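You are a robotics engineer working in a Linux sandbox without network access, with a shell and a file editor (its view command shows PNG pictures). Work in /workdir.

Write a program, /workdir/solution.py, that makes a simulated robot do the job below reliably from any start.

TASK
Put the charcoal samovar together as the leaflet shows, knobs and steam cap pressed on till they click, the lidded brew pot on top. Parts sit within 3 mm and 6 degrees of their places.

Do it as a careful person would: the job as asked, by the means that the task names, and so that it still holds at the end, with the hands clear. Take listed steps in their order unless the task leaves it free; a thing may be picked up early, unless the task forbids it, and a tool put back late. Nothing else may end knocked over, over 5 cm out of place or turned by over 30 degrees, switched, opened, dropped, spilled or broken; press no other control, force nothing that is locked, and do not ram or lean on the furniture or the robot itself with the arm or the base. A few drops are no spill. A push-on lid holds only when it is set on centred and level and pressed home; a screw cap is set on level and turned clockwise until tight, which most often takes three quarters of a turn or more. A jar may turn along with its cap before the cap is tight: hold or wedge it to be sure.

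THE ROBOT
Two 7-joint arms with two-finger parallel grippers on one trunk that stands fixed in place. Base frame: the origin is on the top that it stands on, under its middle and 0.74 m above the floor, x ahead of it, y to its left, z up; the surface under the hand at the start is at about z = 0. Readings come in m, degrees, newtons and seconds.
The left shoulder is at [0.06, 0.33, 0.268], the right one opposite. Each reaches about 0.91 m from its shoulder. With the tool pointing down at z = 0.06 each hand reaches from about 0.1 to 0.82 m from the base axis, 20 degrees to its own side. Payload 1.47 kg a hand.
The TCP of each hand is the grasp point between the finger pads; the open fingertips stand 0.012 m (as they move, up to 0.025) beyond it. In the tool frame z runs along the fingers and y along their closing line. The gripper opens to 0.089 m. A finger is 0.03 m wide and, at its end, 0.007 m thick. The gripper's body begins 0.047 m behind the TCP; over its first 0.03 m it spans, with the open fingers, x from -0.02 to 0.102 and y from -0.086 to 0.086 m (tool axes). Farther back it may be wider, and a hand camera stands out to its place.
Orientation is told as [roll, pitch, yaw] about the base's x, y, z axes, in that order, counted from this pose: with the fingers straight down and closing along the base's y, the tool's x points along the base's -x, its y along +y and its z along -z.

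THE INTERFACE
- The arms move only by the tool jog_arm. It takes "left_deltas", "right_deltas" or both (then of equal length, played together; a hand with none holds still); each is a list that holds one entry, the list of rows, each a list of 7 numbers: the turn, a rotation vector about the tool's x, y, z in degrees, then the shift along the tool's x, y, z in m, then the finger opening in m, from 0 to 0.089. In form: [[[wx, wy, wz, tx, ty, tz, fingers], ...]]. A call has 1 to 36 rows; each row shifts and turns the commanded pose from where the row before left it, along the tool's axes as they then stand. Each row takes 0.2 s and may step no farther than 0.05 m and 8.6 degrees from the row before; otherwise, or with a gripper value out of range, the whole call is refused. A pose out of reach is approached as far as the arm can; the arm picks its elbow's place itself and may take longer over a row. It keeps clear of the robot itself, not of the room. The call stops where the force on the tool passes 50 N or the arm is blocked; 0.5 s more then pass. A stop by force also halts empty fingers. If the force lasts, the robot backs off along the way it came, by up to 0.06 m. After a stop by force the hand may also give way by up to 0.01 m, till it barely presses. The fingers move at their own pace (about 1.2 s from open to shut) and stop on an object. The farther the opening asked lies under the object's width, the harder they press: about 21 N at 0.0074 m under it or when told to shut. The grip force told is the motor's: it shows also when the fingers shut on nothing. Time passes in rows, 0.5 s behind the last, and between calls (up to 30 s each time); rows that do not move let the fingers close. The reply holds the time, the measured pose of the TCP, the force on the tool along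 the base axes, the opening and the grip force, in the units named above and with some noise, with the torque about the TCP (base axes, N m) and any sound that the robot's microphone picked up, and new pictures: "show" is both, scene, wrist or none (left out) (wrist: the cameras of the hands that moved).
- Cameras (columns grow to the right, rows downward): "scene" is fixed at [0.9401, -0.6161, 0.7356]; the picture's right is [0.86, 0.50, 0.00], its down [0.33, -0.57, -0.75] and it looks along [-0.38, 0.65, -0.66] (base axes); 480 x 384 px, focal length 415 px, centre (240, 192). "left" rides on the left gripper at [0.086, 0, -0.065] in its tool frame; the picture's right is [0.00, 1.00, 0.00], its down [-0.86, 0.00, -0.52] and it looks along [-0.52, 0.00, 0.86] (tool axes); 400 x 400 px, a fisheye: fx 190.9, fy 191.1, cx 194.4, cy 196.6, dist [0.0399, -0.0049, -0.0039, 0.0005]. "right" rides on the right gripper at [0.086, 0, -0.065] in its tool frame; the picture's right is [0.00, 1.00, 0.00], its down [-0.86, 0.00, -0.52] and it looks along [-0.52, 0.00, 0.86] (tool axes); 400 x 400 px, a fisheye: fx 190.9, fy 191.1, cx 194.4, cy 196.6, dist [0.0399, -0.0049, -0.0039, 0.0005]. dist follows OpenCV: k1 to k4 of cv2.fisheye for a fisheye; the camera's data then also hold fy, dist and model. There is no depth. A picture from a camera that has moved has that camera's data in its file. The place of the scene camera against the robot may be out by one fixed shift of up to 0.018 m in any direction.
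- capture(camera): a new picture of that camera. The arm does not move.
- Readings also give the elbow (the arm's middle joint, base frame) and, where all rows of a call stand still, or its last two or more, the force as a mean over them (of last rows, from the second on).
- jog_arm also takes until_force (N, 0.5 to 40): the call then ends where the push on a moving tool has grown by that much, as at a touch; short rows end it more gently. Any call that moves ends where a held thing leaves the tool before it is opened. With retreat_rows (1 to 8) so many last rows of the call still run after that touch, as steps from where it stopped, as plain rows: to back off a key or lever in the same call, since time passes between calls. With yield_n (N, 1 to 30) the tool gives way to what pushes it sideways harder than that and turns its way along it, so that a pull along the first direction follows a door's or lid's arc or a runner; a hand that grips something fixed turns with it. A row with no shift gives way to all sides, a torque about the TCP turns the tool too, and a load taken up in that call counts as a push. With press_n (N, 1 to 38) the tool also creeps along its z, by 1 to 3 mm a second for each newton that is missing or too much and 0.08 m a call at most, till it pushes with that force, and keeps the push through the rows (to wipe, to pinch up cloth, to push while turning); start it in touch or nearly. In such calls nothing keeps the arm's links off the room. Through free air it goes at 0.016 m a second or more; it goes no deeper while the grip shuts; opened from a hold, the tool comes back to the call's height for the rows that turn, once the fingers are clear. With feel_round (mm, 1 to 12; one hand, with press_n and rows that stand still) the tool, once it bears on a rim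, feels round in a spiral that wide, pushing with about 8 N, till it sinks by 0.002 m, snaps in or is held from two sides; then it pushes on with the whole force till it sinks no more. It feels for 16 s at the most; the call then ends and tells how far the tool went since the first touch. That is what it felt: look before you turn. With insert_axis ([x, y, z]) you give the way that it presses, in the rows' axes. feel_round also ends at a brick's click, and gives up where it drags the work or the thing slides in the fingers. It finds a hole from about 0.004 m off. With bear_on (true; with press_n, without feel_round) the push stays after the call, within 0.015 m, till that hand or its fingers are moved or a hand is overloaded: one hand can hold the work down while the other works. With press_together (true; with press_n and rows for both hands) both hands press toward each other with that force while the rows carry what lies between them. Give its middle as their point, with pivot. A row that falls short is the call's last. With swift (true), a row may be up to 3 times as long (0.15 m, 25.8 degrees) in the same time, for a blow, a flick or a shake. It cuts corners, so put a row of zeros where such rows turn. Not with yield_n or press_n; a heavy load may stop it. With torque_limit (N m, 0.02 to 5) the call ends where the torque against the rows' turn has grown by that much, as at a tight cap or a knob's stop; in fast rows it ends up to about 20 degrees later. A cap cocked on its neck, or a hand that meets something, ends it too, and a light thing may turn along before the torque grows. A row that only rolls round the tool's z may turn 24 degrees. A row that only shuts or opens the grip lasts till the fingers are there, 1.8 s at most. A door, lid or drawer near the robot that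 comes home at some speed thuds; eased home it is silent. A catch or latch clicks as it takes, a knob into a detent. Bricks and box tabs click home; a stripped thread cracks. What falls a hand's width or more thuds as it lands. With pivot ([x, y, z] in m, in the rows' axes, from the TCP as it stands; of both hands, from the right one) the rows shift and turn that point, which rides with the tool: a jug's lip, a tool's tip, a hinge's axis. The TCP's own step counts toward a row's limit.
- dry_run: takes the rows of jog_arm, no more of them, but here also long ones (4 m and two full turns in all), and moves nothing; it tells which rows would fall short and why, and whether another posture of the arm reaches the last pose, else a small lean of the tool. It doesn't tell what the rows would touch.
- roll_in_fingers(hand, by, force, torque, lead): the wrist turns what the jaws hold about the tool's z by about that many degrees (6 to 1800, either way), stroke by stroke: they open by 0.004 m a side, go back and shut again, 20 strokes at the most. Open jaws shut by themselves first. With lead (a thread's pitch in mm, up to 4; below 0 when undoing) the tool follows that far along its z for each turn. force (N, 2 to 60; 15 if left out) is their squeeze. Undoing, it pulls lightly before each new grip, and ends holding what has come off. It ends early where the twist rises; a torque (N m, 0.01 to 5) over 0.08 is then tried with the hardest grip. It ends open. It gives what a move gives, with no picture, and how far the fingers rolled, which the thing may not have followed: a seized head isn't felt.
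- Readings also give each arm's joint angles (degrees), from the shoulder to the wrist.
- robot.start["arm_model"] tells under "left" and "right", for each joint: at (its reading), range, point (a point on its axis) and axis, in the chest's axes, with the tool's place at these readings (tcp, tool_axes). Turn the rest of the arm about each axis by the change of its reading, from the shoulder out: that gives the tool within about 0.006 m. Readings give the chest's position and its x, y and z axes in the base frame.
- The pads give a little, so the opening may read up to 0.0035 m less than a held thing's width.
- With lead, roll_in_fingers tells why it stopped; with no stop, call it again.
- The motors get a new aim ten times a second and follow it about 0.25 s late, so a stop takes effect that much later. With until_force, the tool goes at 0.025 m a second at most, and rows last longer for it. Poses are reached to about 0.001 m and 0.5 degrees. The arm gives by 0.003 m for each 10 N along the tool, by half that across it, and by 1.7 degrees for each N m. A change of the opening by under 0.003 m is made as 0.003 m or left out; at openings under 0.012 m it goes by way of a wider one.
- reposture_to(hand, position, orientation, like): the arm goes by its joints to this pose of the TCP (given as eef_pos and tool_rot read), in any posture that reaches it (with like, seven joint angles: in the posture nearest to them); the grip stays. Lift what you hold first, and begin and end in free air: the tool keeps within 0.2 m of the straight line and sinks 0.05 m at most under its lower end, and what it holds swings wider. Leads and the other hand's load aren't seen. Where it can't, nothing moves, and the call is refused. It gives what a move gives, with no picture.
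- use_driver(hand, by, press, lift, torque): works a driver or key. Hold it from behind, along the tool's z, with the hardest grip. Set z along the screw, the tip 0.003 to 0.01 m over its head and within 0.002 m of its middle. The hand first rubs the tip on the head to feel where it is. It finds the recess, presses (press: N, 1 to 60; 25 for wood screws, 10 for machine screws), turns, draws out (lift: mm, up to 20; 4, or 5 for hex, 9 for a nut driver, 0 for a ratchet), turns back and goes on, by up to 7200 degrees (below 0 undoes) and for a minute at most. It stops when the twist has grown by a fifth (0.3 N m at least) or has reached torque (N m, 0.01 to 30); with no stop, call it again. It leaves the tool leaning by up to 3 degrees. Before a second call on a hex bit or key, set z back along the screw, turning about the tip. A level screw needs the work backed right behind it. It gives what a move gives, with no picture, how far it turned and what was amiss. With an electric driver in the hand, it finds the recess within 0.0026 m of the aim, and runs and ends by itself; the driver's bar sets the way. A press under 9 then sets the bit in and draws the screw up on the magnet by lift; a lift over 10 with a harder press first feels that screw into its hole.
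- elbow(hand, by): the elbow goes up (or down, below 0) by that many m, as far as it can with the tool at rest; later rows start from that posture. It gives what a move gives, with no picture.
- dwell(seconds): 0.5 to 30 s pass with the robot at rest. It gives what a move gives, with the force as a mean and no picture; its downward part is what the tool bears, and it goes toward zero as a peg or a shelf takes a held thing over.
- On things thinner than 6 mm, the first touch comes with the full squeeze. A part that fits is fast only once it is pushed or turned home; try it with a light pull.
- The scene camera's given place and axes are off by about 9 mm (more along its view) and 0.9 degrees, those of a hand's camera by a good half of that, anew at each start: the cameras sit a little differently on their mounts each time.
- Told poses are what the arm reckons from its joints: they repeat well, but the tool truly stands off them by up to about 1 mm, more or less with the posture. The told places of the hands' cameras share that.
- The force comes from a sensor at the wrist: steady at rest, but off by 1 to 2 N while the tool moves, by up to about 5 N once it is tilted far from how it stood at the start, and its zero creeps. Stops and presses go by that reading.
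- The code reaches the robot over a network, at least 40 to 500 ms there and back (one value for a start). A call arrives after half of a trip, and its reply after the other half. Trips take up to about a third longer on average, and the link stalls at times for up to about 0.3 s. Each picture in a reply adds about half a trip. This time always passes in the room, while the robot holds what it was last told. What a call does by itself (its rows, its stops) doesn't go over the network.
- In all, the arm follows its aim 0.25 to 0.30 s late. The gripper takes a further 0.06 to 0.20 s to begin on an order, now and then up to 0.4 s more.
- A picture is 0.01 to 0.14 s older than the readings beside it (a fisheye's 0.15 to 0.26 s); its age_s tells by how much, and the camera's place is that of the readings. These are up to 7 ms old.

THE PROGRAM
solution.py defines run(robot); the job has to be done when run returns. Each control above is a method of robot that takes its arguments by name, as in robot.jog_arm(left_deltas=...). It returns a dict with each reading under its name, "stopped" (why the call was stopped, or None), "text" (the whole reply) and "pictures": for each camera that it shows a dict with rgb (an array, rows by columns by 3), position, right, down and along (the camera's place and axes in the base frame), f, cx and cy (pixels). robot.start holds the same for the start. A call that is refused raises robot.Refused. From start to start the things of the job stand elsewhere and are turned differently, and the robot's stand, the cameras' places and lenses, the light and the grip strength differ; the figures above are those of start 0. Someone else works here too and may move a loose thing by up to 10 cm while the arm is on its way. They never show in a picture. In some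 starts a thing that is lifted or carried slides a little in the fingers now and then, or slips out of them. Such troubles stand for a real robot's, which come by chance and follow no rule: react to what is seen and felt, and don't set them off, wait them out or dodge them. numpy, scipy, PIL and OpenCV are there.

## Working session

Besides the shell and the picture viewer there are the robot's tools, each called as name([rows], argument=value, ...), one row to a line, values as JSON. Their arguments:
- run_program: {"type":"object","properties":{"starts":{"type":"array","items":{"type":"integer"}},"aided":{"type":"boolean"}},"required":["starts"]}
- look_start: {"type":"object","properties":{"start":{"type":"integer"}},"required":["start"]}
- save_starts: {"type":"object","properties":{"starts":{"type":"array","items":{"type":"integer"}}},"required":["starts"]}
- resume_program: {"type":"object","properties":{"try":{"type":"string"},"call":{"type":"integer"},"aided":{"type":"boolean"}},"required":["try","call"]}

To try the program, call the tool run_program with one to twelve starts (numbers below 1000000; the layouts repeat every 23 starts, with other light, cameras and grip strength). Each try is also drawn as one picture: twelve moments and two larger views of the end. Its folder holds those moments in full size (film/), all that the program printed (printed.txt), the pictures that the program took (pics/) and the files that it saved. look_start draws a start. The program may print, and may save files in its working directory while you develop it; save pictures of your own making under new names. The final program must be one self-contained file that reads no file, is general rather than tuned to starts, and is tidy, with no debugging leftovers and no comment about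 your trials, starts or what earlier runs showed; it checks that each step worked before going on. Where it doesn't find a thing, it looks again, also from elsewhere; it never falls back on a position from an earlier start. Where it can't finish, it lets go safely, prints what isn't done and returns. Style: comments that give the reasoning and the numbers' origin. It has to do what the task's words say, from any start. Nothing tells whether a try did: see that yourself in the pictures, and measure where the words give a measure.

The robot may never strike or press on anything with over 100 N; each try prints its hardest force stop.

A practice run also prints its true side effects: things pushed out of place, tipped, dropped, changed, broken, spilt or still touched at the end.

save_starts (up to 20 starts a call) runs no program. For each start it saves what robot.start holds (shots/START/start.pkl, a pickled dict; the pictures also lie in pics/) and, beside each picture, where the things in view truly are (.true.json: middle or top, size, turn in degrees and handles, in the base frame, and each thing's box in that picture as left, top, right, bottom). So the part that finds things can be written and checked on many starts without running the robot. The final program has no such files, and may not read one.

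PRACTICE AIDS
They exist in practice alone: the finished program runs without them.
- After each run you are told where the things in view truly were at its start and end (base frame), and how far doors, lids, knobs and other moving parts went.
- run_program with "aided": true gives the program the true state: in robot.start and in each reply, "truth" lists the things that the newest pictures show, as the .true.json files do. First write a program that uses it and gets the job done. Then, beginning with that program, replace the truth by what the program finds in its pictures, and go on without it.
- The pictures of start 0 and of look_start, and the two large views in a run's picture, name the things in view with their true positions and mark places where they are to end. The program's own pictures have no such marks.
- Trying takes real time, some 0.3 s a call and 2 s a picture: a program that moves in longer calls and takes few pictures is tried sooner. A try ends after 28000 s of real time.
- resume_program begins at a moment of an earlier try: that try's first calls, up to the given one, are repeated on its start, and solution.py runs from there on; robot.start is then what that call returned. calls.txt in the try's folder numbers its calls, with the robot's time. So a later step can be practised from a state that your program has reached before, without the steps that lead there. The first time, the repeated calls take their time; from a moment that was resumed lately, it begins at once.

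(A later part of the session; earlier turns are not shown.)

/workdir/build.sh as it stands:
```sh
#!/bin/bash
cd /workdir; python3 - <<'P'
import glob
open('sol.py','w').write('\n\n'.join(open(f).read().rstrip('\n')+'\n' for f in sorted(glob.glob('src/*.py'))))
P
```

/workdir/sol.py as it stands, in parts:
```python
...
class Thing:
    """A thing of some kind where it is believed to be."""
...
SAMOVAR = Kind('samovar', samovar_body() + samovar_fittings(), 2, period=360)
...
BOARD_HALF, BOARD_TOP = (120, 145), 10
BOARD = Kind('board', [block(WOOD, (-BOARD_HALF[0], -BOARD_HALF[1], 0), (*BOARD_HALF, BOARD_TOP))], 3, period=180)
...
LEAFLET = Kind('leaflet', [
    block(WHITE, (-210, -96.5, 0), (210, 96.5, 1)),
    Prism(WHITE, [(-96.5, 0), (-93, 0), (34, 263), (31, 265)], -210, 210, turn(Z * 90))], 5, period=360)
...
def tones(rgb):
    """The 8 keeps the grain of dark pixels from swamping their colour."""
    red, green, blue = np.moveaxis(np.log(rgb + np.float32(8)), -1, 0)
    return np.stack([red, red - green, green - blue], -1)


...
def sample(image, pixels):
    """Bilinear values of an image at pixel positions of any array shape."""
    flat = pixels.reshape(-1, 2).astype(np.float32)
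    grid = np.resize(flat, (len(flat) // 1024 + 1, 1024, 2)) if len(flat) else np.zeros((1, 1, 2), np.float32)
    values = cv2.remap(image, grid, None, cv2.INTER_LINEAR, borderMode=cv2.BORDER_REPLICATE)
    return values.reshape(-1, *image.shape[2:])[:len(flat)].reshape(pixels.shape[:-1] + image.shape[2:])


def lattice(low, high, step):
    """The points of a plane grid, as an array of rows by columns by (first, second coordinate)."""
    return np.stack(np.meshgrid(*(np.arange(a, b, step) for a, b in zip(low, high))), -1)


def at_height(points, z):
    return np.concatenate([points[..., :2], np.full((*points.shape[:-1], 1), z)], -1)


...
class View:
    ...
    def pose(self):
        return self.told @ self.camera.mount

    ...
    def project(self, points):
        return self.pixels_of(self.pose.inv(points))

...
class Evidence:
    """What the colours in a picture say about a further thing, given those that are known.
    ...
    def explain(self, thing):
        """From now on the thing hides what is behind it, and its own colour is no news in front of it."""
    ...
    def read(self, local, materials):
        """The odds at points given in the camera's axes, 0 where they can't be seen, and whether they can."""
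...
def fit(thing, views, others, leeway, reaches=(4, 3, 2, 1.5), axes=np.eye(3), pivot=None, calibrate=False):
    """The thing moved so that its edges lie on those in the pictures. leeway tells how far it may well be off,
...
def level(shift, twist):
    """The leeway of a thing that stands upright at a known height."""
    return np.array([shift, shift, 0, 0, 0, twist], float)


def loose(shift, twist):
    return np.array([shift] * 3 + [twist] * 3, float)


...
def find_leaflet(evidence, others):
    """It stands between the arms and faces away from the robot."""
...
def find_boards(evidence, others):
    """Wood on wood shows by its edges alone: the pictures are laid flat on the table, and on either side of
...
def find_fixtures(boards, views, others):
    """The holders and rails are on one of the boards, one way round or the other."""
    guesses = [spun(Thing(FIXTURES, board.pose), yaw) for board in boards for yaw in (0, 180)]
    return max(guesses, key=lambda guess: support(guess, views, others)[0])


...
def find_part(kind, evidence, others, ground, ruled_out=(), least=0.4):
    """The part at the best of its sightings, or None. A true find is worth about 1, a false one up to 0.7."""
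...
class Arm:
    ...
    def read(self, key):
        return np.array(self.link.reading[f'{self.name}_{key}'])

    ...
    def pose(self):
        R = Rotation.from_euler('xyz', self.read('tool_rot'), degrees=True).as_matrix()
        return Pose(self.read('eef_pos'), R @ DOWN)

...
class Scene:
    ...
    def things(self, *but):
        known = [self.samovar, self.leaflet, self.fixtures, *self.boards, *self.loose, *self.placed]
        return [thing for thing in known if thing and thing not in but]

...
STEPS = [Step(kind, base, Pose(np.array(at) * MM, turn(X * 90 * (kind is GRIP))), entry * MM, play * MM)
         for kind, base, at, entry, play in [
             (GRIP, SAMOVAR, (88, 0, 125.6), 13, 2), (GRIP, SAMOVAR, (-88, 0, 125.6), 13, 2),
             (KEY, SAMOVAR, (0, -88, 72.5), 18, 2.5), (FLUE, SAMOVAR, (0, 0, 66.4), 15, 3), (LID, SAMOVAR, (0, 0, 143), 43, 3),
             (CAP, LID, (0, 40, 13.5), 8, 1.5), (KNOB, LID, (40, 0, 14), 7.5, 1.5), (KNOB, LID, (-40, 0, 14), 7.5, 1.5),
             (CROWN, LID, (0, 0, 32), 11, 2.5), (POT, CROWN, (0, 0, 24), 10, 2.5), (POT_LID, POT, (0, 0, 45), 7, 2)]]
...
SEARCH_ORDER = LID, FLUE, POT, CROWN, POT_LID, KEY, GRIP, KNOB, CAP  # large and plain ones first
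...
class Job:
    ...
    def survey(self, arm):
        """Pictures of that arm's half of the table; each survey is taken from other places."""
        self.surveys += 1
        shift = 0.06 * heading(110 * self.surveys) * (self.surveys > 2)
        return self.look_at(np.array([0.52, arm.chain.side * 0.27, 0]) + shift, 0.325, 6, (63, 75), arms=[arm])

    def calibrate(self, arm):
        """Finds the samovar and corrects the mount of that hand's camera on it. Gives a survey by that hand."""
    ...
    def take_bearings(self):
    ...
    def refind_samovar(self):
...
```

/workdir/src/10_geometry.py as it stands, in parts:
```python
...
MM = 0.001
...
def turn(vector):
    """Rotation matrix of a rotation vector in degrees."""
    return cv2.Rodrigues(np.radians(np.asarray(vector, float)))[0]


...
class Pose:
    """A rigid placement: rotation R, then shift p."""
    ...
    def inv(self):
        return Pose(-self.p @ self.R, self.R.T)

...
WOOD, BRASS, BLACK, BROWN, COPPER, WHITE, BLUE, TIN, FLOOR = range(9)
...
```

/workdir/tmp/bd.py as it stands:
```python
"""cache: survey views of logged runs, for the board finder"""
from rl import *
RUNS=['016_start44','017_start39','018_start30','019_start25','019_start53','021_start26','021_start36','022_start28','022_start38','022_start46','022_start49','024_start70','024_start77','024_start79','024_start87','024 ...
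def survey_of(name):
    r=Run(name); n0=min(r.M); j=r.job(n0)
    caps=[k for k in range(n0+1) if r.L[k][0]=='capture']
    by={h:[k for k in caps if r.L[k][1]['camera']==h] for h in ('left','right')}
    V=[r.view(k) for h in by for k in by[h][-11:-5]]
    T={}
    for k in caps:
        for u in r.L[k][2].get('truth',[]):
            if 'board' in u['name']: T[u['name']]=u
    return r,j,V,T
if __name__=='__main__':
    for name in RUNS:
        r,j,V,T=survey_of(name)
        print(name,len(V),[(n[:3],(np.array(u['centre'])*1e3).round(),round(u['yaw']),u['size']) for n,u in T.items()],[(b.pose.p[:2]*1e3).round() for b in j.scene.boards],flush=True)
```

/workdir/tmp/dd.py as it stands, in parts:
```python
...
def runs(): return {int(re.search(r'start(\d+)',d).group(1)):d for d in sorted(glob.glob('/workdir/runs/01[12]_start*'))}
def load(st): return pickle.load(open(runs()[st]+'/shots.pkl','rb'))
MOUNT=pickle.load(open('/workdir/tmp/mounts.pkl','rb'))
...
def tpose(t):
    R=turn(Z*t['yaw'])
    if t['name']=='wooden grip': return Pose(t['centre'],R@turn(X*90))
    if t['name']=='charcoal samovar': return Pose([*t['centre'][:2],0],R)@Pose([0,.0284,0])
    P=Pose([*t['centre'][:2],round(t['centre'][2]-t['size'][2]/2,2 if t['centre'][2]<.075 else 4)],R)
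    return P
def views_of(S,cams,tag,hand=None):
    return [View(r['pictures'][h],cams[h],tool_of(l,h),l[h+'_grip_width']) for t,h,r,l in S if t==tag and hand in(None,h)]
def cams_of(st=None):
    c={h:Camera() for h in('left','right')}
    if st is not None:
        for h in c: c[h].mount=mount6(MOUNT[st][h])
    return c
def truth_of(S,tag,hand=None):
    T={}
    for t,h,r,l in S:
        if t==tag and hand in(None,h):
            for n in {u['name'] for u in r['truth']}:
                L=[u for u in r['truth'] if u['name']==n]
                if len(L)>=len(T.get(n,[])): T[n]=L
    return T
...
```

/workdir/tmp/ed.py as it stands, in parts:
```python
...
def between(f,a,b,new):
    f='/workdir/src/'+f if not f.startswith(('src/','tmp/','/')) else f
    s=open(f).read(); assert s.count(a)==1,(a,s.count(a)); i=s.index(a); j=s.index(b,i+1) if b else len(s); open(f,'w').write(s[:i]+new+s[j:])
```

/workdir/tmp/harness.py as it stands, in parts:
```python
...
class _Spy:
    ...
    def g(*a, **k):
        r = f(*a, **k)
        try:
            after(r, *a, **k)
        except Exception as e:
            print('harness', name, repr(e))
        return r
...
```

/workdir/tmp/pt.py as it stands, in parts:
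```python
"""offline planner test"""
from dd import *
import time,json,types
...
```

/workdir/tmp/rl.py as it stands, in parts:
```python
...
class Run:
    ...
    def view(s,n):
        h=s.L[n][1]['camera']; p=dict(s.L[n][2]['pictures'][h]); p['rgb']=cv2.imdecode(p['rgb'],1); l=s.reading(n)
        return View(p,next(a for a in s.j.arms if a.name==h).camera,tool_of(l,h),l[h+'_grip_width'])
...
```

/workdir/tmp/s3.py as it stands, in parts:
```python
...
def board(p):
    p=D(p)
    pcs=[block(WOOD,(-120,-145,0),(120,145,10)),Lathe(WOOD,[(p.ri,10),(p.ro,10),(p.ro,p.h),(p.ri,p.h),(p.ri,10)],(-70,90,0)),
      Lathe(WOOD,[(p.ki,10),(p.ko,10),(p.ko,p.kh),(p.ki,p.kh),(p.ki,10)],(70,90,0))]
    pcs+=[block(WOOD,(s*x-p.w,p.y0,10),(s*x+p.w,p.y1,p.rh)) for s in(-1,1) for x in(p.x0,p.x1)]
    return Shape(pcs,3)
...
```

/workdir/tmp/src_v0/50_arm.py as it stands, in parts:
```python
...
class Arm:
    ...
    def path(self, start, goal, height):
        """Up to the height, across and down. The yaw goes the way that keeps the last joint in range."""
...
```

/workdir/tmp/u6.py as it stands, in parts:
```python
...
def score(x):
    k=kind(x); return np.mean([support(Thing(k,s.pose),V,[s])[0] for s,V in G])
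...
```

View /workdir/tmp/a.png

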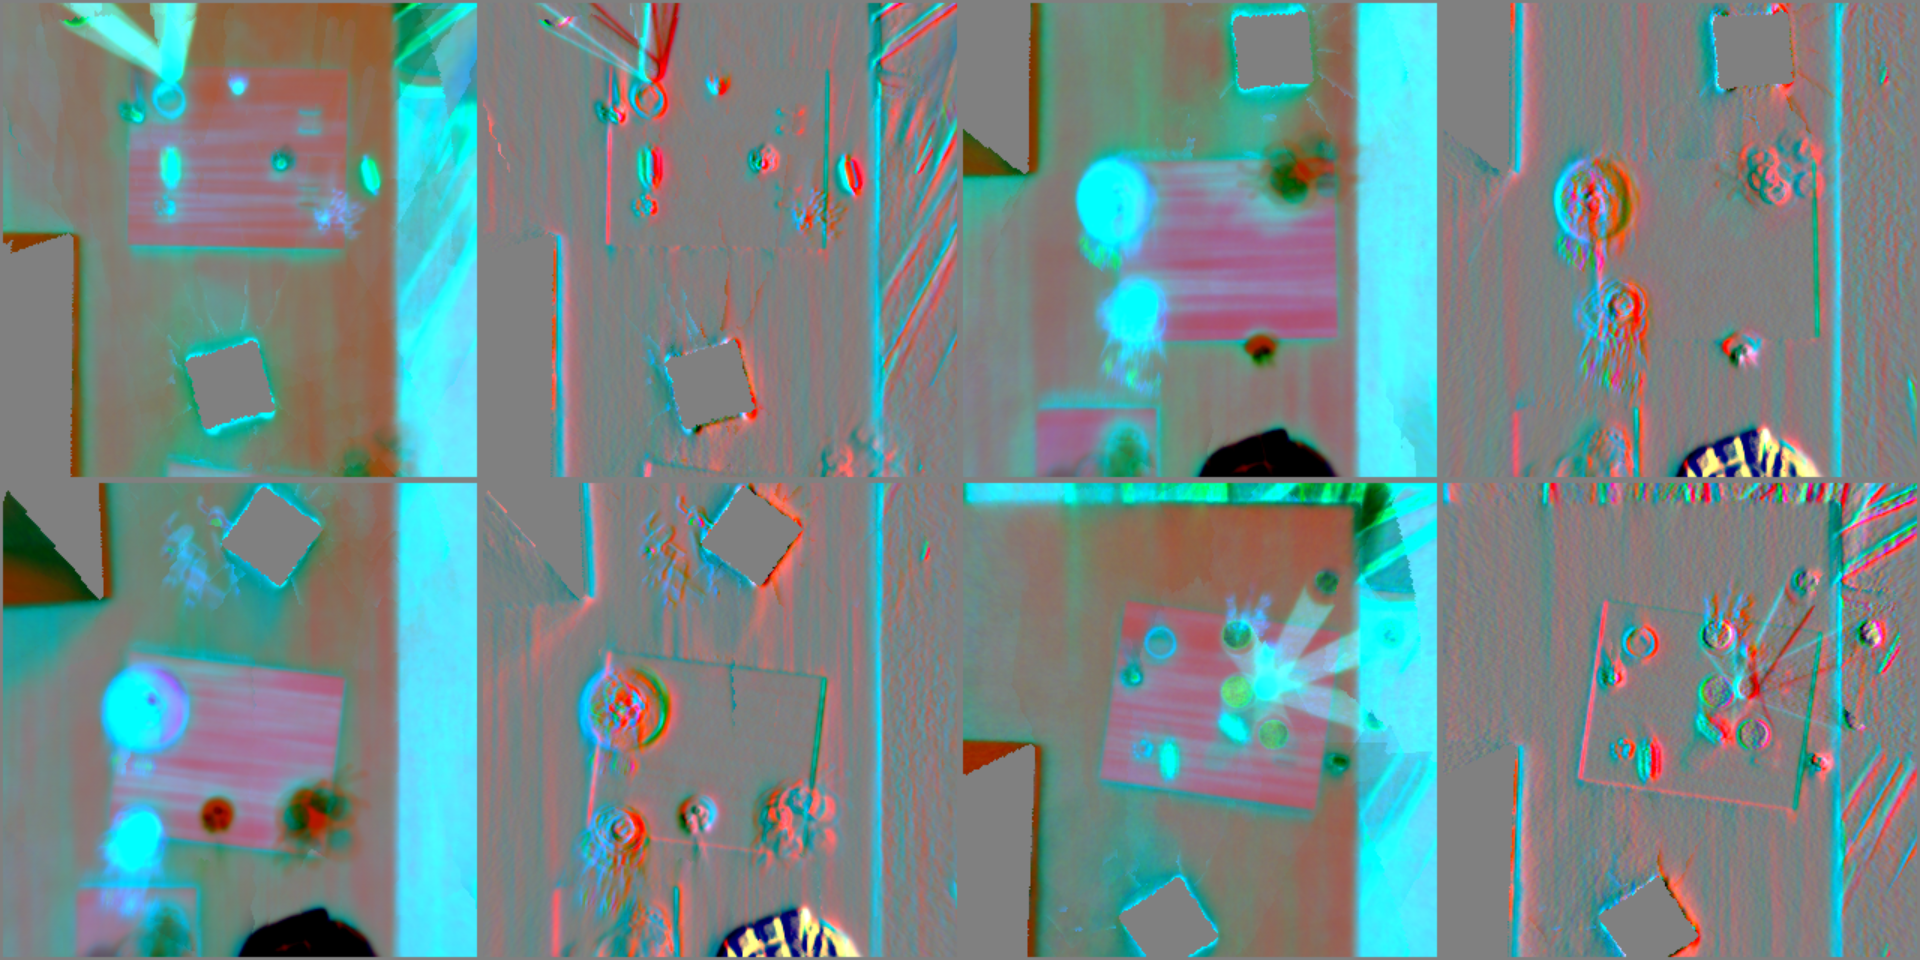

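```bash
cd /workdir; cat > tmp/bd2.py <<'E'
from bd import *
D={}
def add(name,V,things,T):
    E=[Evidence(v,things) for v in V]
    cell=0.002
    for side in (-1,1):
        corner=np.array([0.52-0.32,side*0.27-0.32])
        points=at_height(lattice(corner,corner+0.639,cell),BOARD_TOP*MM)
        slopes,count=0,0
        for e in E:
            odds,seen=e.read(e.pose.inv(points),WOOD)
            seen=ndimage.binary_erosion(seen&(odds>-0.3),iterations=2)[...,None]
            flat=tones(sample(e.view.image,e.view.project(points)))
            slopes,count=slopes+np.stack(np.gradient(flat,axis=(1,0)))*seen,count+seen
        u=[u for n,u in T.items() if n[:3]==('pol' if side<0 else 'dry')][0]
        D[name,side]=dict(corner=corner,slopes=(slopes/(count+.5)).astype(np.float32),truth=(u['centre'],u['yaw']))
for name in RUNS:
    r,j,V,T=survey_of(name); sc=j.scene
    add(name,V,[sc.samovar,sc.leaflet],T)
MOUNT.update(pickle.load(open('tmp/mounts2.pkl','rb'))); F=pickle.load(open('tmp/found.pkl','rb'))
for st in runs():
    if st in (1,15): continue
    S=load(st); C=cams_of(st); V=views_of(S,C,'survey'); T=truth_of(S,'survey')
    add(f'ds{st}',V,[Thing(SAMOVAR,tpose(T['charcoal samovar'][0])),Thing(LEAFLET,Pose(*F[st][1][1:]))],{n:u[0] for n,u in T.items()})
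pickle.dump(D,open('tmp/boards2.pkl','wb'))
E
./py tmp/bd2.py; cat > tmp/bd3.py <<'E'
from dd import *
D=pickle.load(open('tmp/boards.pkl','rb'))
for k,d in D.items():
    c,yaw=d['truth']; P=Pose([*c[:2],0],turn(Z*yaw)); pts=at_height(lattice(d['corner'],d['corner']+.639,.002),0); l=abs(P.inv(pts)); e=np.maximum(l[...,0]-.12,l[...,1]-.145)
    a,b=(np.median(d['mean'][m],0) for m in ((e<-.004)&(e>-.016),(e>.004)&(e<.016)))
    print(k,(a-b).round(3),a.round(3))
E
sed -i 's/^from dd import \*/from dd import *\nnp.set_printoptions(precision=3,suppress=True)/' tmp/bd3.py; ./py tmp/bd3.py
```

```text
('016_start44', -1) [ 0.279 -0.081 -0.045] [ 0.135 -0.04  -0.006]
('016_start44', 1) [ 0.234 -0.029  0.037] [ 0.083 -0.011  0.034]
('017_start39', -1) [ 0.167 -0.045  0.018] [ 0.162 -0.054 -0.03 ]
('017_start39', 1) [ 0.211 -0.027  0.044] [ 0.065 -0.008  0.034]
('018_start30', -1) [ 0.222 -0.043  0.026] [ 0.129 -0.031  0.008]
('018_start30', 1) [ 0.214 -0.029  0.037] [ 0.063 -0.009  0.032]
('019_start25', -1) [ 0.169 -0.046  0.015] [ 0.092 -0.015  0.02 ]
('019_start25', 1) [ 0.254 -0.027  0.043] [ 0.096 -0.006  0.041]
('019_start53', -1) [ 0.173 -0.052 -0.02 ] [ 0.104 -0.027 -0.025]
('019_start53', 1) [ 0.174 -0.044  0.008] [ 0.064 -0.012  0.014]
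('021_start26', -1) [ 0.157 -0.034  0.029] [ 0.13  -0.036  0.001]
('021_start26', 1) [ 0.317 -0.027  0.039] [0.052 0.004 0.053]
('021_start36', -1) [ 0.206 -0.043  0.011] [ 0.11  -0.019  0.007]
('021_start36', 1) [ 0.231 -0.027  0.034] [ 0.05  -0.005  0.028]
('022_start28', -1) [ 0.136 -0.039  0.014] [ 0.093 -0.029 -0.004]
('022_start28', 1) [ 0.155 -0.039  0.035] [ 0.054 -0.011  0.038]
('022_start38', -1) [ 0.156 -0.038  0.026] [ 0.11  -0.025  0.014]
('022_start38', 1) [ 0.254 -0.025  0.046] [0.04  0.001 0.04 ]
('022_start46', -1) [ 0.178 -0.025  0.032] [ 0.12  -0.021  0.018]
('022_start46', 1) [ 0.219 -0.021  0.044] [ 0.099 -0.006  0.045]
('022_start49', -1) [ 0.172 -0.032  0.029] [ 0.1   -0.024  0.006]
('022_start49', 1) [ 0.271 -0.029  0.039] [ 0.054 -0.001  0.041]
('024_start70', -1) [ 0.169 -0.04   0.017] [ 0.139 -0.038 -0.012]
('024_start70', 1) [ 0.198 -0.025  0.037] [ 0.067 -0.001  0.032]
('024_start77', -1) [ 0.168 -0.06   0.   ] [ 0.1   -0.039 -0.009]
('024_start77', 1) [ 0.183 -0.044  0.036] [-0.013 -0.002  0.04 ]
('024_start79', -1) [ 0.15  -0.037  0.002] [ 0.103 -0.024 -0.011]
('024_start79', 1) [ 0.173 -0.031  0.038] [ 0.012 -0.001  0.03 ]
('024_start87', -1) [ 0.159 -0.026  0.038] [ 0.114 -0.025  0.015]
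('024_start87', 1) [ 0.207 -0.011  0.056] [0.022 0.007 0.052]
('024_start88', -1) [ 0.216 -0.044  0.028] [ 0.136 -0.035  0.01 ]
('024_start88', 1) [ 0.293 -0.026  0.051] [ 0.097 -0.005  0.048]
```

```bash
cd /workdir; cat > tmp/bd4.py <<'E'
from dd import *
np.set_printoptions(precision=2,suppress=True)
D=pickle.load(open('tmp/boards2.pkl','rb')); cell=.002
def scores(d,mode):
    slopes=np.clip(d['slopes'],-.06,.06); size=slopes.shape[1:3]; half=np.round(np.array(BOARD_HALF)*MM/cell).astype(int); good=bad=(-9,None)
    c,ty=d['truth']; cols,rows=np.meshgrid(np.arange(size[1]),np.arange(size[0]))
    for yaw in np.arange(0,180,1.5):
        warp=cv2.getRotationMatrix2D((size[1]/2,size[0]/2),yaw,1); score=0
        for k,normal in enumerate(turn(Z*yaw).T[:2]):
            across=cv2.warpAffine(np.float32(normal[0]*slopes[0]+normal[1]*slopes[1]),warp,size)
            window=(1,2*half[1]) if k==0 else (2*half[0],1)
            m=cv2.blur(across,window,borderType=cv2.BORDER_CONSTANT)
            if mode==0:
                clear=np.linalg.norm(m,axis=2)**.5; score=score+np.roll(clear,half[k],1-k)+np.roll(clear,-half[k],1-k)
            else:
                m=m[...,0]
                for s in (1,-1): score=score+np.roll(np.maximum(s*m,0)**.5,s*half[k],1-k)
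        score[:half[1]]=score[-half[1]:]=score[:,:half[0]]=score[:,-half[0]:]=0
        M=cv2.invertAffineTransform(warp); sp=d['corner']+cell*np.stack([cols,rows,np.ones_like(rows)],-1)@M.T
        near=(np.linalg.norm(sp-c[:2],axis=-1)<.012)&(abs((yaw-ty+90)%180-90)<5)
        for name,m in (('g',near),('b',~near)):
            if m.any():
                s=np.where(m,score,-9); i=np.unravel_index(s.argmax(),size); r=(s.max(),((sp[i]-c[:2])*1e3).round().tolist(),round((yaw-ty+90)%180-90,1))
                if name=='g': good=max(good,r,key=lambda a:a[0])
                else: bad=max(bad,r,key=lambda a:a[0])
    return good,bad
for k,d in D.items():
    print(k,*['| %.2f %s %s  false %.2f %s  ratio %.2f'%(g[0],g[1],g[2],b[0],b[1],g[0]/b[0]) for g,b in (scores(d,m) for m in (0,1))],flush=True)
E
time ./py tmp/bd4.py
```

```text
('016_start44', -1) | 1.00 [1.0, -1.0] 0.5  false 0.71 [1.0, 13.0]  ratio 1.41 | 0.95 [1.0, -1.0] 0.5  false 0.57 [-97.0, -3.0]  ratio 1.68
('016_start44', 1) | 0.90 [-1.0, 1.0] 0.0  false 0.69 [-3.0, -13.0]  ratio 1.31 | 0.88 [-1.0, 1.0] 0.0  false 0.61 [-28.0, -23.0]  ratio 1.44
('017_start39', -1) | 0.91 [0.0, 0.0] -1.0  false 0.76 [0.0, 12.0]  ratio 1.20 | 0.87 [0.0, 0.0] -1.0  false 0.58 [24.0, 0.0]  ratio 1.51
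('017_start39', 1) | 0.83 [1.0, 0.0] -0.5  false 0.66 [13.0, 0.0]  ratio 1.26 | 0.81 [1.0, 0.0] -0.5  false 0.59 [1.0, 105.0]  ratio 1.38
('018_start30', -1) | 1.01 [0.0, -1.0] 0.0  false 0.76 [0.0, 13.0]  ratio 1.33 | 0.95 [0.0, 1.0] 0.0  false 0.62 [-64.0, 1.0]  ratio 1.52
('018_start30', 1) | 0.93 [-1.0, 1.0] 0.5  false 0.69 [45.0, -3.0]  ratio 1.35 | 0.91 [-1.0, 1.0] 0.5  false 0.65 [45.0, -3.0]  ratio 1.39
('019_start25', -1) | 0.98 [0.0, 2.0] 0.0  false 0.71 [58.0, 2.0]  ratio 1.38 | 0.93 [0.0, 2.0] 0.0  false 0.65 [58.0, 2.0]  ratio 1.43
('019_start25', 1) | 0.87 [-1.0, -1.0] 0.5  false 0.67 [13.0, -1.0]  ratio 1.30 | 0.84 [-1.0, -1.0] 0.5  false 0.55 [-131.0, 2.0]  ratio 1.53
('019_start53', -1) | 1.00 [-2.0, -1.0] 0.0  false 0.72 [-2.0, 13.0]  ratio 1.40 | 0.92 [-2.0, 1.0] 0.0  false 0.57 [-2.0, 65.0]  ratio 1.61
('019_start53', 1) | 0.92 [-1.0, 1.0] 0.5  false 0.69 [43.0, -2.0]  ratio 1.34 | 0.88 [-1.0, 1.0] 0.5  false 0.62 [39.0, -2.0]  ratio 1.43
('021_start26', -1) | 1.03 [0.0, -1.0] 0.0  false 0.76 [0.0, 13.0]  ratio 1.36 | 0.96 [0.0, -1.0] 0.0  false 0.57 [44.0, -1.0]  ratio 1.67
('021_start26', 1) | 0.90 [-0.0, -1.0] 0.5  false 0.70 [41.0, 0.0]  ratio 1.28 | 0.86 [-0.0, -1.0] 0.5  false 0.63 [41.0, 0.0]  ratio 1.36
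('021_start36', -1) | 0.97 [-1.0, -0.0] 0.0  false 0.72 [-1.0, 12.0]  ratio 1.35 | 0.93 [-1.0, -0.0] 0.0  false 0.60 [45.0, -0.0]  ratio 1.56
('021_start36', 1) | 0.91 [1.0, -0.0] 0.0  false 0.66 [12.0, -1.0]  ratio 1.36 | 0.89 [1.0, -0.0] 0.0  false 0.59 [48.0, -3.0]  ratio 1.52
('022_start28', -1) | 0.93 [-0.0, 0.0] -0.5  false 0.69 [-0.0, 12.0]  ratio 1.36 | 0.90 [-0.0, 0.0] -0.5  false 0.55 [-66.0, -3.0]  ratio 1.65
('022_start28', 1) | 0.86 [-0.0, -2.0] -1.0  false 0.66 [-1.0, -16.0]  ratio 1.31 | 0.84 [-0.0, -2.0] -1.0  false 0.62 [-25.0, -26.0]  ratio 1.36
('022_start38', -1) | 0.95 [0.0, 1.0] 0.0  false 0.71 [-0.0, 13.0]  ratio 1.35 | 0.93 [0.0, 1.0] 0.0  false 0.57 [-3.0, 63.0]  ratio 1.63
('022_start38', 1) | 0.91 [0.0, -1.0] 0.0  false 0.73 [0.0, -15.0]  ratio 1.24 | 0.88 [0.0, -1.0] 0.0  false 0.65 [44.0, -1.0]  ratio 1.36
('022_start46', -1) | 0.98 [-1.0, -0.0] 1.0  false 0.71 [-1.0, 13.0]  ratio 1.39 | 0.96 [-1.0, -0.0] 1.0  false 0.58 [57.0, 9.0]  ratio 1.65
('022_start46', 1) | 0.92 [0.0, 1.0] -0.5  false 0.71 [12.0, 0.0]  ratio 1.30 | 0.91 [0.0, 1.0] -0.5  false 0.64 [-23.0, 25.0]  ratio 1.42
('022_start49', -1) | 0.99 [2.0, -1.0] 0.0  false 0.75 [48.0, -1.0]  ratio 1.32 | 0.96 [2.0, 1.0] 0.0  false 0.63 [48.0, -1.0]  ratio 1.53
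('022_start49', 1) | 0.88 [-0.0, 1.0] 0.5  false 0.71 [41.0, 0.0]  ratio 1.23 | 0.86 [-0.0, 1.0] 0.5  false 0.67 [41.0, 0.0]  ratio 1.28
('024_start70', -1) | 0.99 [0.0, -0.0] -1.0  false 0.75 [40.0, -0.0]  ratio 1.32 | 0.93 [0.0, -0.0] -1.0  false 0.59 [64.0, -0.0]  ratio 1.58
('024_start70', 1) | 0.89 [1.0, 1.0] -0.5  false 0.73 [13.0, 2.0]  ratio 1.22 | 0.86 [1.0, 1.0] -0.5  false 0.59 [-49.0, -3.0]  ratio 1.45
('024_start77', -1) | 0.97 [-1.0, -1.0] -1.0  false 0.71 [13.0, -2.0]  ratio 1.38 | 0.91 [-1.0, -1.0] -1.0  false 0.59 [-66.0, 6.0]  ratio 1.53
('024_start77', 1) | 0.86 [1.0, 0.0] -0.5  false 0.69 [29.0, -1.0]  ratio 1.25 | 0.84 [1.0, 0.0] -0.5  false 0.63 [29.0, -1.0]  ratio 1.32
('024_start79', -1) | 0.91 [-3.0, -2.0] 0.5  false 0.70 [65.0, -0.0]  ratio 1.29 | 0.86 [-3.0, -2.0] 0.5  false 0.64 [65.0, -0.0]  ratio 1.34
('024_start79', 1) | 0.83 [1.0, 1.0] -0.5  false 0.66 [3.0, -15.0]  ratio 1.25 | 0.81 [1.0, 1.0] -0.5  false 0.58 [7.0, -47.0]  ratio 1.39
('024_start87', -1) | 1.00 [0.0, 1.0] 0.0  false 0.77 [44.0, 1.0]  ratio 1.31 | 0.96 [0.0, 1.0] 0.0  false 0.64 [-40.0, 1.0]  ratio 1.51
('024_start87', 1) | 0.88 [0.0, -1.0] 0.5  false 0.70 [12.0, 0.0]  ratio 1.27 | 0.87 [0.0, -1.0] 0.5  false 0.61 [-59.0, -9.0]  ratio 1.42
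('024_start88', -1) | 0.92 [0.0, -1.0] -0.5  false 0.72 [12.0, -2.0]  ratio 1.28 | 0.87 [0.0, -1.0] -0.5  false 0.57 [-66.0, 4.0]  ratio 1.53
('024_start88', 1) | 0.86 [0.0, 0.0] 0.0  false 0.69 [-36.0, 0.0]  ratio 1.24 | 0.81 [0.0, 0.0] 0.0  false 0.59 [28.0, 0.0]  ratio 1.37
('ds16', -1) | 0.93 [0.0, 0.0] -1.0  false 0.78 [0.0, 12.0]  ratio 1.20 | 0.90 [0.0, 0.0] -1.0  false 0.61 [24.0, 0.0]  ratio 1.48
('ds16', 1) | 0.84 [-1.0, -2.0] -0.5  false 0.67 [0.0, -16.0]  ratio 1.26 | 0.82 [-1.0, -2.0] -0.5  false 0.61 [1.0, 107.0]  ratio 1.36
('ds21', -1) | 0.98 [-1.0, -1.0] 0.5  false 0.71 [14.0, -0.0]  ratio 1.39 | 0.95 [-1.0, -1.0] 0.5  false 0.63 [14.0, -0.0]  ratio 1.52
('ds21', 1) | 0.90 [-1.0, -1.0] 0.0  false 0.71 [-3.0, -15.0]  ratio 1.27 | 0.86 [-1.0, -1.0] 0.0  false 0.60 [-26.0, -23.0]  ratio 1.45
('ds0', -1) | 1.01 [-1.0, -0.0] 1.0  false 0.68 [-4.0, 19.0]  ratio 1.48 | 0.94 [-1.0, -0.0] 1.0  false 0.54 [-9.0, 57.0]  ratio 1.75
('ds0', 1) | 0.95 [0.0, 1.0] -0.5  false 0.71 [-40.0, 2.0]  ratio 1.34 | 0.90 [0.0, 1.0] -0.5  false 0.65 [-23.0, 25.0]  ratio 1.38
('ds13', -1) | 0.99 [3.0, 2.0] 0.0  false 0.76 [3.0, 14.0]  ratio 1.30 | 0.92 [1.0, 2.0] 0.0  false 0.60 [47.0, 2.0]  ratio 1.52
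('ds13', 1) | 0.93 [0.0, -2.0] 0.0  false 0.70 [-14.0, -1.0]  ratio 1.34 | 0.90 [0.0, -2.0] 0.0  false 0.57 [54.0, -5.0]  ratio 1.58
('ds19', -1) | 0.95 [0.0, -1.0] -0.5  false 0.70 [12.0, -2.0]  ratio 1.36 | 0.90 [0.0, -1.0] -0.5  false 0.55 [-64.0, 4.0]  ratio 1.62
('ds19', 1) | 0.85 [0.0, 0.0] 0.0  false 0.69 [-36.0, 0.0]  ratio 1.24 | 0.81 [0.0, 0.0] 0.0  false 0.58 [28.0, 0.0]  ratio 1.39
('ds2', -1) | 0.99 [-2.0, 2.0] 0.0  false 0.73 [-2.0, 14.0]  ratio 1.35 | 0.93 [-2.0, 2.0] 0.0  false 0.63 [-24.0, 2.0]  ratio 1.48
('ds2', 1) | 0.86 [-1.0, 1.0] 0.5  false 0.65 [-2.0, -13.0]  ratio 1.32 | 0.82 [-1.0, -1.0] 0.5  false 0.54 [-131.0, 5.0]  ratio 1.53
('ds3', -1) | 1.00 [0.0, -1.0] 0.0  false 0.71 [40.0, -1.0]  ratio 1.40 | 0.94 [0.0, -1.0] 0.0  false 0.63 [44.0, -1.0]  ratio 1.50
('ds3', 1) | 0.90 [-0.0, -1.0] 0.5  false 0.69 [42.0, -0.0]  ratio 1.31 | 0.86 [-0.0, -1.0] 0.5  false 0.61 [43.0, 0.0]  ratio 1.41
('ds5', -1) | 0.97 [-0.0, 0.0] -0.5  false 0.76 [-0.0, 12.0]  ratio 1.28 | 0.93 [-0.0, 0.0] -0.5  false 0.60 [-2.0, 62.0]  ratio 1.55
('ds5', 1) | 0.84 [-0.0, 0.0] -1.0  false 0.64 [-12.0, 1.0]  ratio 1.30 | 0.82 [-0.0, 0.0] -1.0  false 0.62 [-27.0, -24.0]  ratio 1.32
('ds7', -1) | 0.94 [0.0, 1.0] 0.0  false 0.72 [44.0, 1.0]  ratio 1.31 | 0.92 [0.0, 1.0] 0.0  false 0.62 [44.0, -1.0]  ratio 1.47
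('ds7', 1) | 0.92 [1.0, 1.0] 0.5  false 0.71 [43.0, -2.0]  ratio 1.29 | 0.91 [1.0, 1.0] 0.5  false 0.67 [43.0, -2.0]  ratio 1.36
('ds8', -1) | 0.96 [-1.0, -1.0] -1.0  false 0.70 [1.0, 13.0]  ratio 1.38 | 0.90 [-1.0, 1.0] -1.0  false 0.56 [-64.0, 6.0]  ratio 1.60
('ds8', 1) | 0.85 [-1.0, -2.0] -0.5  false 0.67 [29.0, -1.0]  ratio 1.27 | 0.82 [-1.0, -2.0] -0.5  false 0.62 [23.0, -27.0]  ratio 1.32
real	3m57.033s
user	2m50.774s
sys	0m46.911s
```

```bash
cd /workdir; cat > tmp/e1.py <<'E'
import sys; sys.path.insert(0,'tmp')
from ed import *
between('src/45_find.py','def find_boards','def find_fixtures','''def find_boards(evidence, others):
    """Wood on wood shows by its edges alone, where a board is some 20 % lighter than the table. The wood in the
    pictures is laid flat, and on either side of the robot the rectangle with the clearest four such sides is a board."""
    cell, views, boards = 0.002, [e.view for e in evidence], []
    for side in (-1, 1):
        corner = np.array([0.52 - 0.32, side * 0.27 - 0.32])
        points = at_height(lattice(corner, corner + 0.639, cell), BOARD_TOP * MM)
        slopes, count = 0, 0
        for e in evidence:
            odds, seen = e.read(e.pose.inv(points), WOOD)
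            wood = ndimage.binary_erosion(seen & (odds > -0.3), iterations=2)
            flat = tones(sample(e.view.image, e.view.project(points)))[..., 0]
            slopes, count = slopes + np.stack(np.gradient(flat, axis=(1, 0))) * wood, count + wood
        slopes = np.clip(slopes / (count + 0.5), -0.06, 0.06)
        size, best = slopes.shape[1:], (-1, None)
        half = np.round(np.array(BOARD_HALF) * MM / cell).astype(int)
        for yaw in np.arange(0, 180, 1.5):
            warp = cv2.getRotationMatrix2D((size[1] / 2, size[0] / 2), yaw, 1)
            score = 0
            for k, normal in enumerate(turn(Z * yaw).T[:2]):
                across = cv2.warpAffine(np.float32(normal[0] * slopes[0] + normal[1] * slopes[1]), warp, size)
                rise = cv2.blur(across, (1, 2 * half[1]) if k == 0 else (2 * half[0], 1), borderType=cv2.BORDER_CONSTANT)
                score = score + sum(np.roll(np.maximum(s * rise, 0) ** 0.5, s * half[k], 1 - k) for s in (1, -1))
            score[:half[1]] = score[-half[1]:] = score[:, :half[0]] = score[:, -half[0]:] = 0
            row, column = np.unravel_index(score.argmax(), size)
            spot = corner + cell * cv2.invertAffineTransform(warp) @ (column, row, 1)
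            best = max(best, (score.max(), Pose([*spot, 0], turn(Z * yaw))), key=lambda b: b[0])
        boards.append(fit(Thing(BOARD, best[1]), views, others, level(0.003, 1), (3, 2)))
    return boards


''')
between('src/70_job.py','    def take_bearings','    @staticmethod\n    def bears_out','''    def take_bearings(self):
        scene = self.scene
        views = [view for arm in self.arms for view in self.calibrate(arm)]
        scene.leaflet = find_leaflet([Evidence(view, scene.things()) for view in views], scene.things())
        self.find_the_rest(views)

    def find_the_rest(self, views):
        """The boards, and all parts that are not accounted for."""
        scene = self.scene
        known = scene.things(scene.fixtures, *scene.boards)
        evidence = [Evidence(view, known) for view in views]
        scene.boards = find_boards(evidence, known)
        scene.fixtures = find_fixtures(scene.boards, views, known + scene.boards)
        missing = Counter(step.kind for step in STEPS) - Counter(part.kind for part in scene.placed + scene.loose)
        for kind in sorted(missing.elements(), key=SEARCH_ORDER.index):
            if part := find_part(kind, evidence, scene.things(), scene.ground):
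                scene.loose.append(part)
                for e in evidence:
                    e.explain(part)

    def review(self):
        """Finds the samovar anew, and all that lies on the table."""
        self.scene.loose = [part for part in self.scene.loose if part.aloft]
        views = [view for arm in self.arms for view in self.survey(arm)]
        self.refind_samovar()
        self.find_the_rest(views)

''')
E
cat tmp/ed.py; python3 tmp/e1.py && ./build.sh; grep -n "find_the_rest" -B1 -A1 sol.py | head -30; grep -v "track\|rest share\|load share" runs/024_start87/printed.txt | sed -n 18,140p | cut -c1-170
```

```text
def sub(f,a,b):
    f='/workdir/src/'+f if not f.startswith(('src/','tmp/','/')) else f
    s=open(f).read(); assert s.count(a)==1,(f,a,s.count(a)); open(f,'w').write(s.replace(a,b))
def between(f,a,b,new):
    f='/workdir/src/'+f if not f.startswith(('src/','tmp/','/')) else f
    s=open(f).read(); assert s.count(a)==1,(a,s.count(a)); i=s.index(a); j=s.index(b,i+1) if b else len(s); open(f,'w').write(s[:i]+new+s[j:])
1763-        scene.leaflet = find_leaflet([Evidence(view, scene.things()) for view in views], scene.things())
1764:        self.find_the_rest(views)
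1765-
1766:    def find_the_rest(self, views):
1767-        """The boards, and all parts that are not accounted for."""
--
1784-        self.refind_samovar()
1785:        self.find_the_rest(views)
1786-
[  46    67s]    steam cap [ 597.6 -260.4   18. ] tilt 1 yaw -4
[  46    67s] -- step 0 wooden grip
[  57   114s] examine wooden grip [ 659.9 -297.4   19.1] merit 0.72 d[-1.1  0.6  0.1] yaw-0.9 tilt -0.7
[  57   114s] plan wooden grip ASIDE tilt 90 right cost 2.4 lean 10 5 w 55.0 open 75 67 gcost 1.71
[  66   135s]   taken w 54.9 grip 22.1 hover d[-1.1  1.   0.1] yaw-0.8 tilt -0.7
[  72   150s]     touch 3 short by [ 0.6 -0.1  8. ] F [0.  0.  0.5]
[  74   153s]   put aside [ 531.1 -320.8   19. ] tilt 90
[  74   153s] -- step 0 wooden grip
[  87   181s] examine wooden grip [ 531.  -321.1   19. ] merit 0.79 d[-1.   0.9  0. ] yaw-0.3 tilt -0.1
[  87   181s] plan wooden grip seat right cost 0.3 lean 0 15 w 18.000000000000004 open 38 30 gcost 0.00
[  97   202s]   taken w 17.7 grip 22.9 hover d[-0.1  0.   0. ] yaw-0.2 tilt -0.1
[ 105   218s]     touch 3 short by [-0.4  0.3  9.5] F [0.  0.4 0.9]
[ 117   240s]   sits True [0.3 1.2 0.4] deg 0.2 d[ 1.5 -0.9 -0. ] yaw0.8 tilt 0.1
[ 117   240s] DONE wooden grip cpu 42
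[ 117   240s] -- step 1 wooden grip
[ 130   270s] examine wooden grip [ 573.9 -373.5   19.1] merit 0.76 d[-0.1  0.5  0.1] yaw-0.2 tilt -0.5
[ 130   270s] plan wooden grip seat right cost 0.6 lean 1 15 w 18.000000000000004 open 38 30 gcost 0.10
[ 142   290s]   taken w 17.7 grip 22.7 hover d[0.5 0.  0.1] yaw-0.1 tilt -0.5
[ 152   307s]     touch 3 short by [ 0.3 -0.3 11. ] F [-0.2  0.2  1.1]
[ 153   308s]     touch 8 short by [ 0.7  0.  10.6] F [-0.3  0.   1.3]
[ 154   310s]     touch 8 short by [ 0.3 -0.3 10.6] F [-0.7 -0.5  1.6]
[ 159   317s]     touch 3 short by [ 0.2 -0.3 10.6] F [ 0.3 -0.5  1.1]
[ 160   319s]     touch 8 short by [ 0.4 -0.1 10.4] F [-0.1 -0.4  1. ]
[ 171   335s]   sits True [ 0.2 -1.2  0.5] deg 0.9 d[-1.1  1.2  0.1] yaw0.5 tilt -0.1
[ 171   335s] DONE wooden grip cpu 46
[ 171   335s] -- step 2 tap key
[ 183   362s] examine tap key [ 469.2 -261.4   36.6] merit 0.66 d[-0.8  0.6 -0.4] yaw0.4
[ 183   362s] plan tap key seat right cost 0.8 lean 10 10 w 31.8 open 52 44 gcost 0.50
[ 192   381s]   taken w 31.9 grip 23.0 hover d[-0.4  0.3 -0.4] yaw0.2
Trying again: the tap key slipped out of the fingers.
[ 193   383s] -- step 2 tap key
[ 206   412s] examine tap key [ 438.2 -247.4   22.3] merit 0.05 d[18.2 -8.4  4.3] tilt 70.6/100 yaw61.9
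[ 206   412s] SOUGHT tap key [ 750.6 -166.1   11. ]
[ 218   445s] examine tap key [ 767.6 -160.9   17.3] merit 0.00 d[347.6  78.1  -0.7] tilt 114.4/100 yaw82.4
[ 231   465s] SOUGHT tap key [567.4 186.7  10.7]
[ 243   501s] examine tap key [602.2 164.   26.6] merit 0.00 d[182.2 403.    8.6] tilt 0.0/100 yaw-62.6
[ 269   545s] SOUGHT tap key [ 419.1 -238.9   16.1]
[ 280   575s] examine tap key [ 418.8 -238.7   17.8] merit 0.51 d[-1.2  0.3 -0.2] tilt 99.3/100 yaw0.1
[ 280   575s] plan tap key ASIDE tilt 100 right cost 5.1 lean 2 15 w 18.000000000000004 open 38 30 gcost 1.21
[ 289   596s]   taken w 18.0 grip 23.1 hover d[ 1.9 -0.4 -0.2] tilt 99.3/100 yaw-0.2
[ 295   614s]     touch 3 short by [0.3 0.7 3.4] F [-0.1  0.1  0.6]
[ 297   617s]   put aside [ 500.6 -185.2   17.9] tilt 100
[ 297   617s] -- step 2 tap key
[ 310   649s] examine tap key [ 498.2 -183.2   18.2] merit 0.48 d[-0.8  0.8  0.2] tilt 96.2/100 yaw-0.2
[ 310   649s] plan tap key ASIDE tilt 100 right cost 6.0 lean 16 20 w 18.000000000000004 open 38 30 gcost 1.21
[ 319   677s]   taken w 18.0 grip 22.8 hover d[ 1.8 -2.   0.2] tilt 96.2/100 yaw0.1
[ 325   693s]     touch 3 short by [ 0.9 -0.7  4.8] F [-0.3  0.6  0.1]
[ 327   697s]   put aside [ 441.3 -246.6   14.4] tilt 100
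[ 327   697s] -- step 2 tap key
[ 340   727s] examine tap key [ 439.8 -242.1   17.7] merit 0.60 d[-1.2  0.9 -0.3] tilt 100.4/100 yaw0.2
[ 340   727s] plan tap key ASIDE tilt 0 right cost 12.2 lean 50 50 w 18.000000000000004 open 38 30 gcost 1.50
[ 350   757s]   taken w 18.0 grip 22.9 hover d[ 0.3 -1.4 -0.3] tilt 100.4/100 yaw0.8
[ 356   776s]     touch 3 short by [ 0.4 -0.3 12.2] F [-0.1  0.3  1.3]
[ 358   780s]   put aside [ 515.8 -291.1   40.9] tilt 0
[ 358   780s] -- step 2 tap key
[ 371   807s] examine tap key [ 494.8 -266.2   17.6] merit 0.51 d[-1.2  0.8 -0.4] tilt 99.1/100 yaw4.1
[ 371   807s] plan tap key ASIDE tilt 100 right cost 7.7 lean 41 40 w 18.000000000000004 open 29 30 gcost 1.74
[ 382   834s]   taken w 17.7 grip 23.0 hover d[-1.1  1.4 -0.4] tilt 99.1/100 yaw6.1
[ 388   849s]     touch 3 short by [ 0.3 -0.   8. ] F [ 0.2  0.2 -0.2]
[ 390   853s]   put aside [ 440.6 -245.9   19.1] tilt 100
[ 390   853s] -- step 2 tap key
[ 403   882s] examine tap key [ 441.3 -248.5   17.9] merit 0.59 d[-0.7  0.5 -0.1] tilt 99.5/99 yaw-0.6
[ 403   882s] plan tap key ASIDE tilt 0 right cost 11.0 lean 50 50 w 18.000000000000004 open 38 30 gcost 1.74
[ 415   916s]   taken w 17.7 grip 23.0 hover d[-0.  -0.3 -0.1] tilt 99.5/99 yaw1.5
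Trying again: the tap key cannot be put down the way it is held.
Trying again: the tap key slipped out of the fingers.
[ 454   984s] REFOUND [560.8  23.6  -0. ] [[0.67, 3603.03], [0.59, 496.45]] d[-1.3  0.  -0. ] yaw-0.3
[ 454   984s]    REVIEW ring lid [396.4 254.1  26. ] tilt 1
[ 454   984s]    REVIEW flue [ 534.1 -239.5   69.9] tilt 0
[ 454   984s]    REVIEW brew pot [606.5 383.5  36.7] tilt 1
[ 454   984s]    REVIEW crown [393.5 412.6  27.3] tilt 1
[ 454   984s]    REVIEW pot lid [490.3 391.2  23.8] tilt 0
[ 454   984s]    REVIEW tap key [ 534.7 -336.1   16.8] tilt 101
[ 454   984s]    REVIEW lid knob [ 473.2 -150.6   19.1] tilt 2
[ 454   984s]    REVIEW lid knob [ 724.4 -433.4    9.5] tilt 87
[ 454   984s]    REVIEW steam cap [ 597.2 -260.5   18. ] tilt 1
[ 454   984s] -- step 2 tap key
[ 465  1029s] examine tap key [ 534.6 -335.4   17.9] merit 0.61 d[-0.4  0.6 -0.1] tilt 100.9/100 yaw-0.0
[ 465  1029s] plan tap key ASIDE tilt 0 right cost 7.4 lean 51 50 w 18.000000000000004 open 38 30 gcost 1.74
[ 474  1055s]   taken w 18.0 grip 23.3 hover d[-0.6  2.  -0.1] tilt 100.9/100 yaw-1.5
Trying again: the tap key cannot be put down the way it is held.
[ 484  1089s]     touch 3 short by [-0.2  0.2  7.4] F [-0.1  0.4  1.3]
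[ 486  1092s]   put aside [ 545.3 -350.6   17.1] tilt 100
[ 486  1092s] -- step 2 tap key
[ 499  1123s] examine tap key [ 545.5 -351.2   17.7] merit 0.61 d[-0.5  0.8 -0.3] tilt 100.5/100 yaw-0.1
[ 499  1123s] plan tap key ASIDE tilt 0 right cost 6.6 lean 51 50 w 18.000000000000004 open 38 30 gcost 1.50
[ 510  1153s]   taken w 18.0 grip 22.8 hover d[ 0.3  3.2 -0.3] tilt 100.5/100 yaw-0.0
[ 516  1172s]     touch 3 short by [ 0.5 -0.4 12.8] F [ 0.2 -0.2  0.8]
[ 518  1176s]   put aside [ 591.  -351.1   41.4] tilt 0
[ 518  1176s] -- step 2 tap key
[ 531  1200s] examine tap key [ 598.7 -316.9   17.7] merit 0.60 d[-0.3  1.1 -0.3] tilt 99.3/100 yaw0.0
[ 531  1200s] plan tap key ASIDE tilt 100 right cost 2.3 lean 3 0 w 18.000000000000004 open 24 30 gcost 1.11
[ 541  1227s]   taken w 17.7 grip 22.9 hover d[-1.2 -2.7 -0.3] tilt 99.3/99 yaw0.9
[ 547  1245s]     touch 3 short by [0.3 0.4 6.2] F [-0.1  0.3  0.4]
[ 549  1248s]   put aside [ 530.8 -350.4   16. ] tilt 100
[ 549  1248s] -- step 2 tap key
[ 562  1276s] examine tap key [ 531.5 -352.3   18. ] merit 0.61 d[-0.5  0.7 -0. ] tilt 101.1/100 yaw0.3
[ 562  1276s] plan tap key ASIDE tilt 0 right cost 6.9 lean 53 50 w 18.000000000000004 open 38 30 gcost 1.74
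[ 574  1305s]   taken w 18.0 grip 23.3 hover d[-0.1  1.7 -0. ] tilt 101.1/100 yaw0.9
Trying again: the tap key cannot be put down the way it is held.
Trying again: the tap key slipped out of the fingers.
[ 614  1380s] REFOUND [560.9  23.6  -0. ] [[0.7, 3605.77], [0.57, 496.89]] d[-1.2  0.1 -0. ] yaw-0.4
[ 614  1380s]    REVIEW ring lid [396.2 254.1  26.2] tilt 1
[ 614  1380s]    REVIEW flue [ 534.  -239.5   70.2] tilt 0
[ 614  1380s]    REVIEW brew pot [606.9 383.6  36.9] tilt 1
[ 614  1380s]    REVIEW crown [393.5 412.9  27.7] tilt 2
[ 614  1380s]    REVIEW pot lid [490.2 391.6  23.4] tilt 1
[ 614  1380s]    REVIEW tap key [ 536.2 -299.2   21.5] tilt 71
[ 614  1380s]    REVIEW lid knob [ 473.  -150.8   19.2] tilt 1
[ 614  1380s]    REVIEW lid knob [ 724.1 -432.8    9.2] tilt 83
[ 614  1380s]    REVIEW steam cap [ 596.9 -260.5   18.4] tilt 2
[ 614  1380s] -- step 2 tap key
[ 625  1417s] examine tap key [ 536.6 -299.3   22.4] merit 0.65 d[-1.4  0.7  0.4] tilt 70.7/71 yaw-2.8
[ 625  1417s] plan tap key ASIDE tilt 0 right cost 2.6 lean 41 30 w 5.8 open 26 18 gcost 0.11
[ 634  1442s]   taken w 5.9 grip 22.6 hover d[-0.1  1.7  0.4] tilt 70.7/71 yaw1.9
[ 640  1461s]     touch 3 short by [ 0.2 -0.9  7.3] F [-0.4  0.1  0.5]
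[ 642  1464s]   put aside [ 575.8 -351.6   36. ] tilt 0
[ 642  1464s] -- step 2 tap key
[ 655  1490s] examine tap key [ 574.8 -352.2   36.6] merit 0.66 d[-0.2  0.8 -0.4] yaw0.7
[ 655  1490s] plan tap key seat right cost 0.5 lean 0 0 w 31.8 open 52 44 gcost 0.50
[ 667  1512s]   taken w 31.9 grip 22.6 hover d[ 0.3  0.9 -0.4] yaw0.6
Trying again: the tap key slipped out of the fingers.
[ 668  1513s] -- step 2 tap key
```

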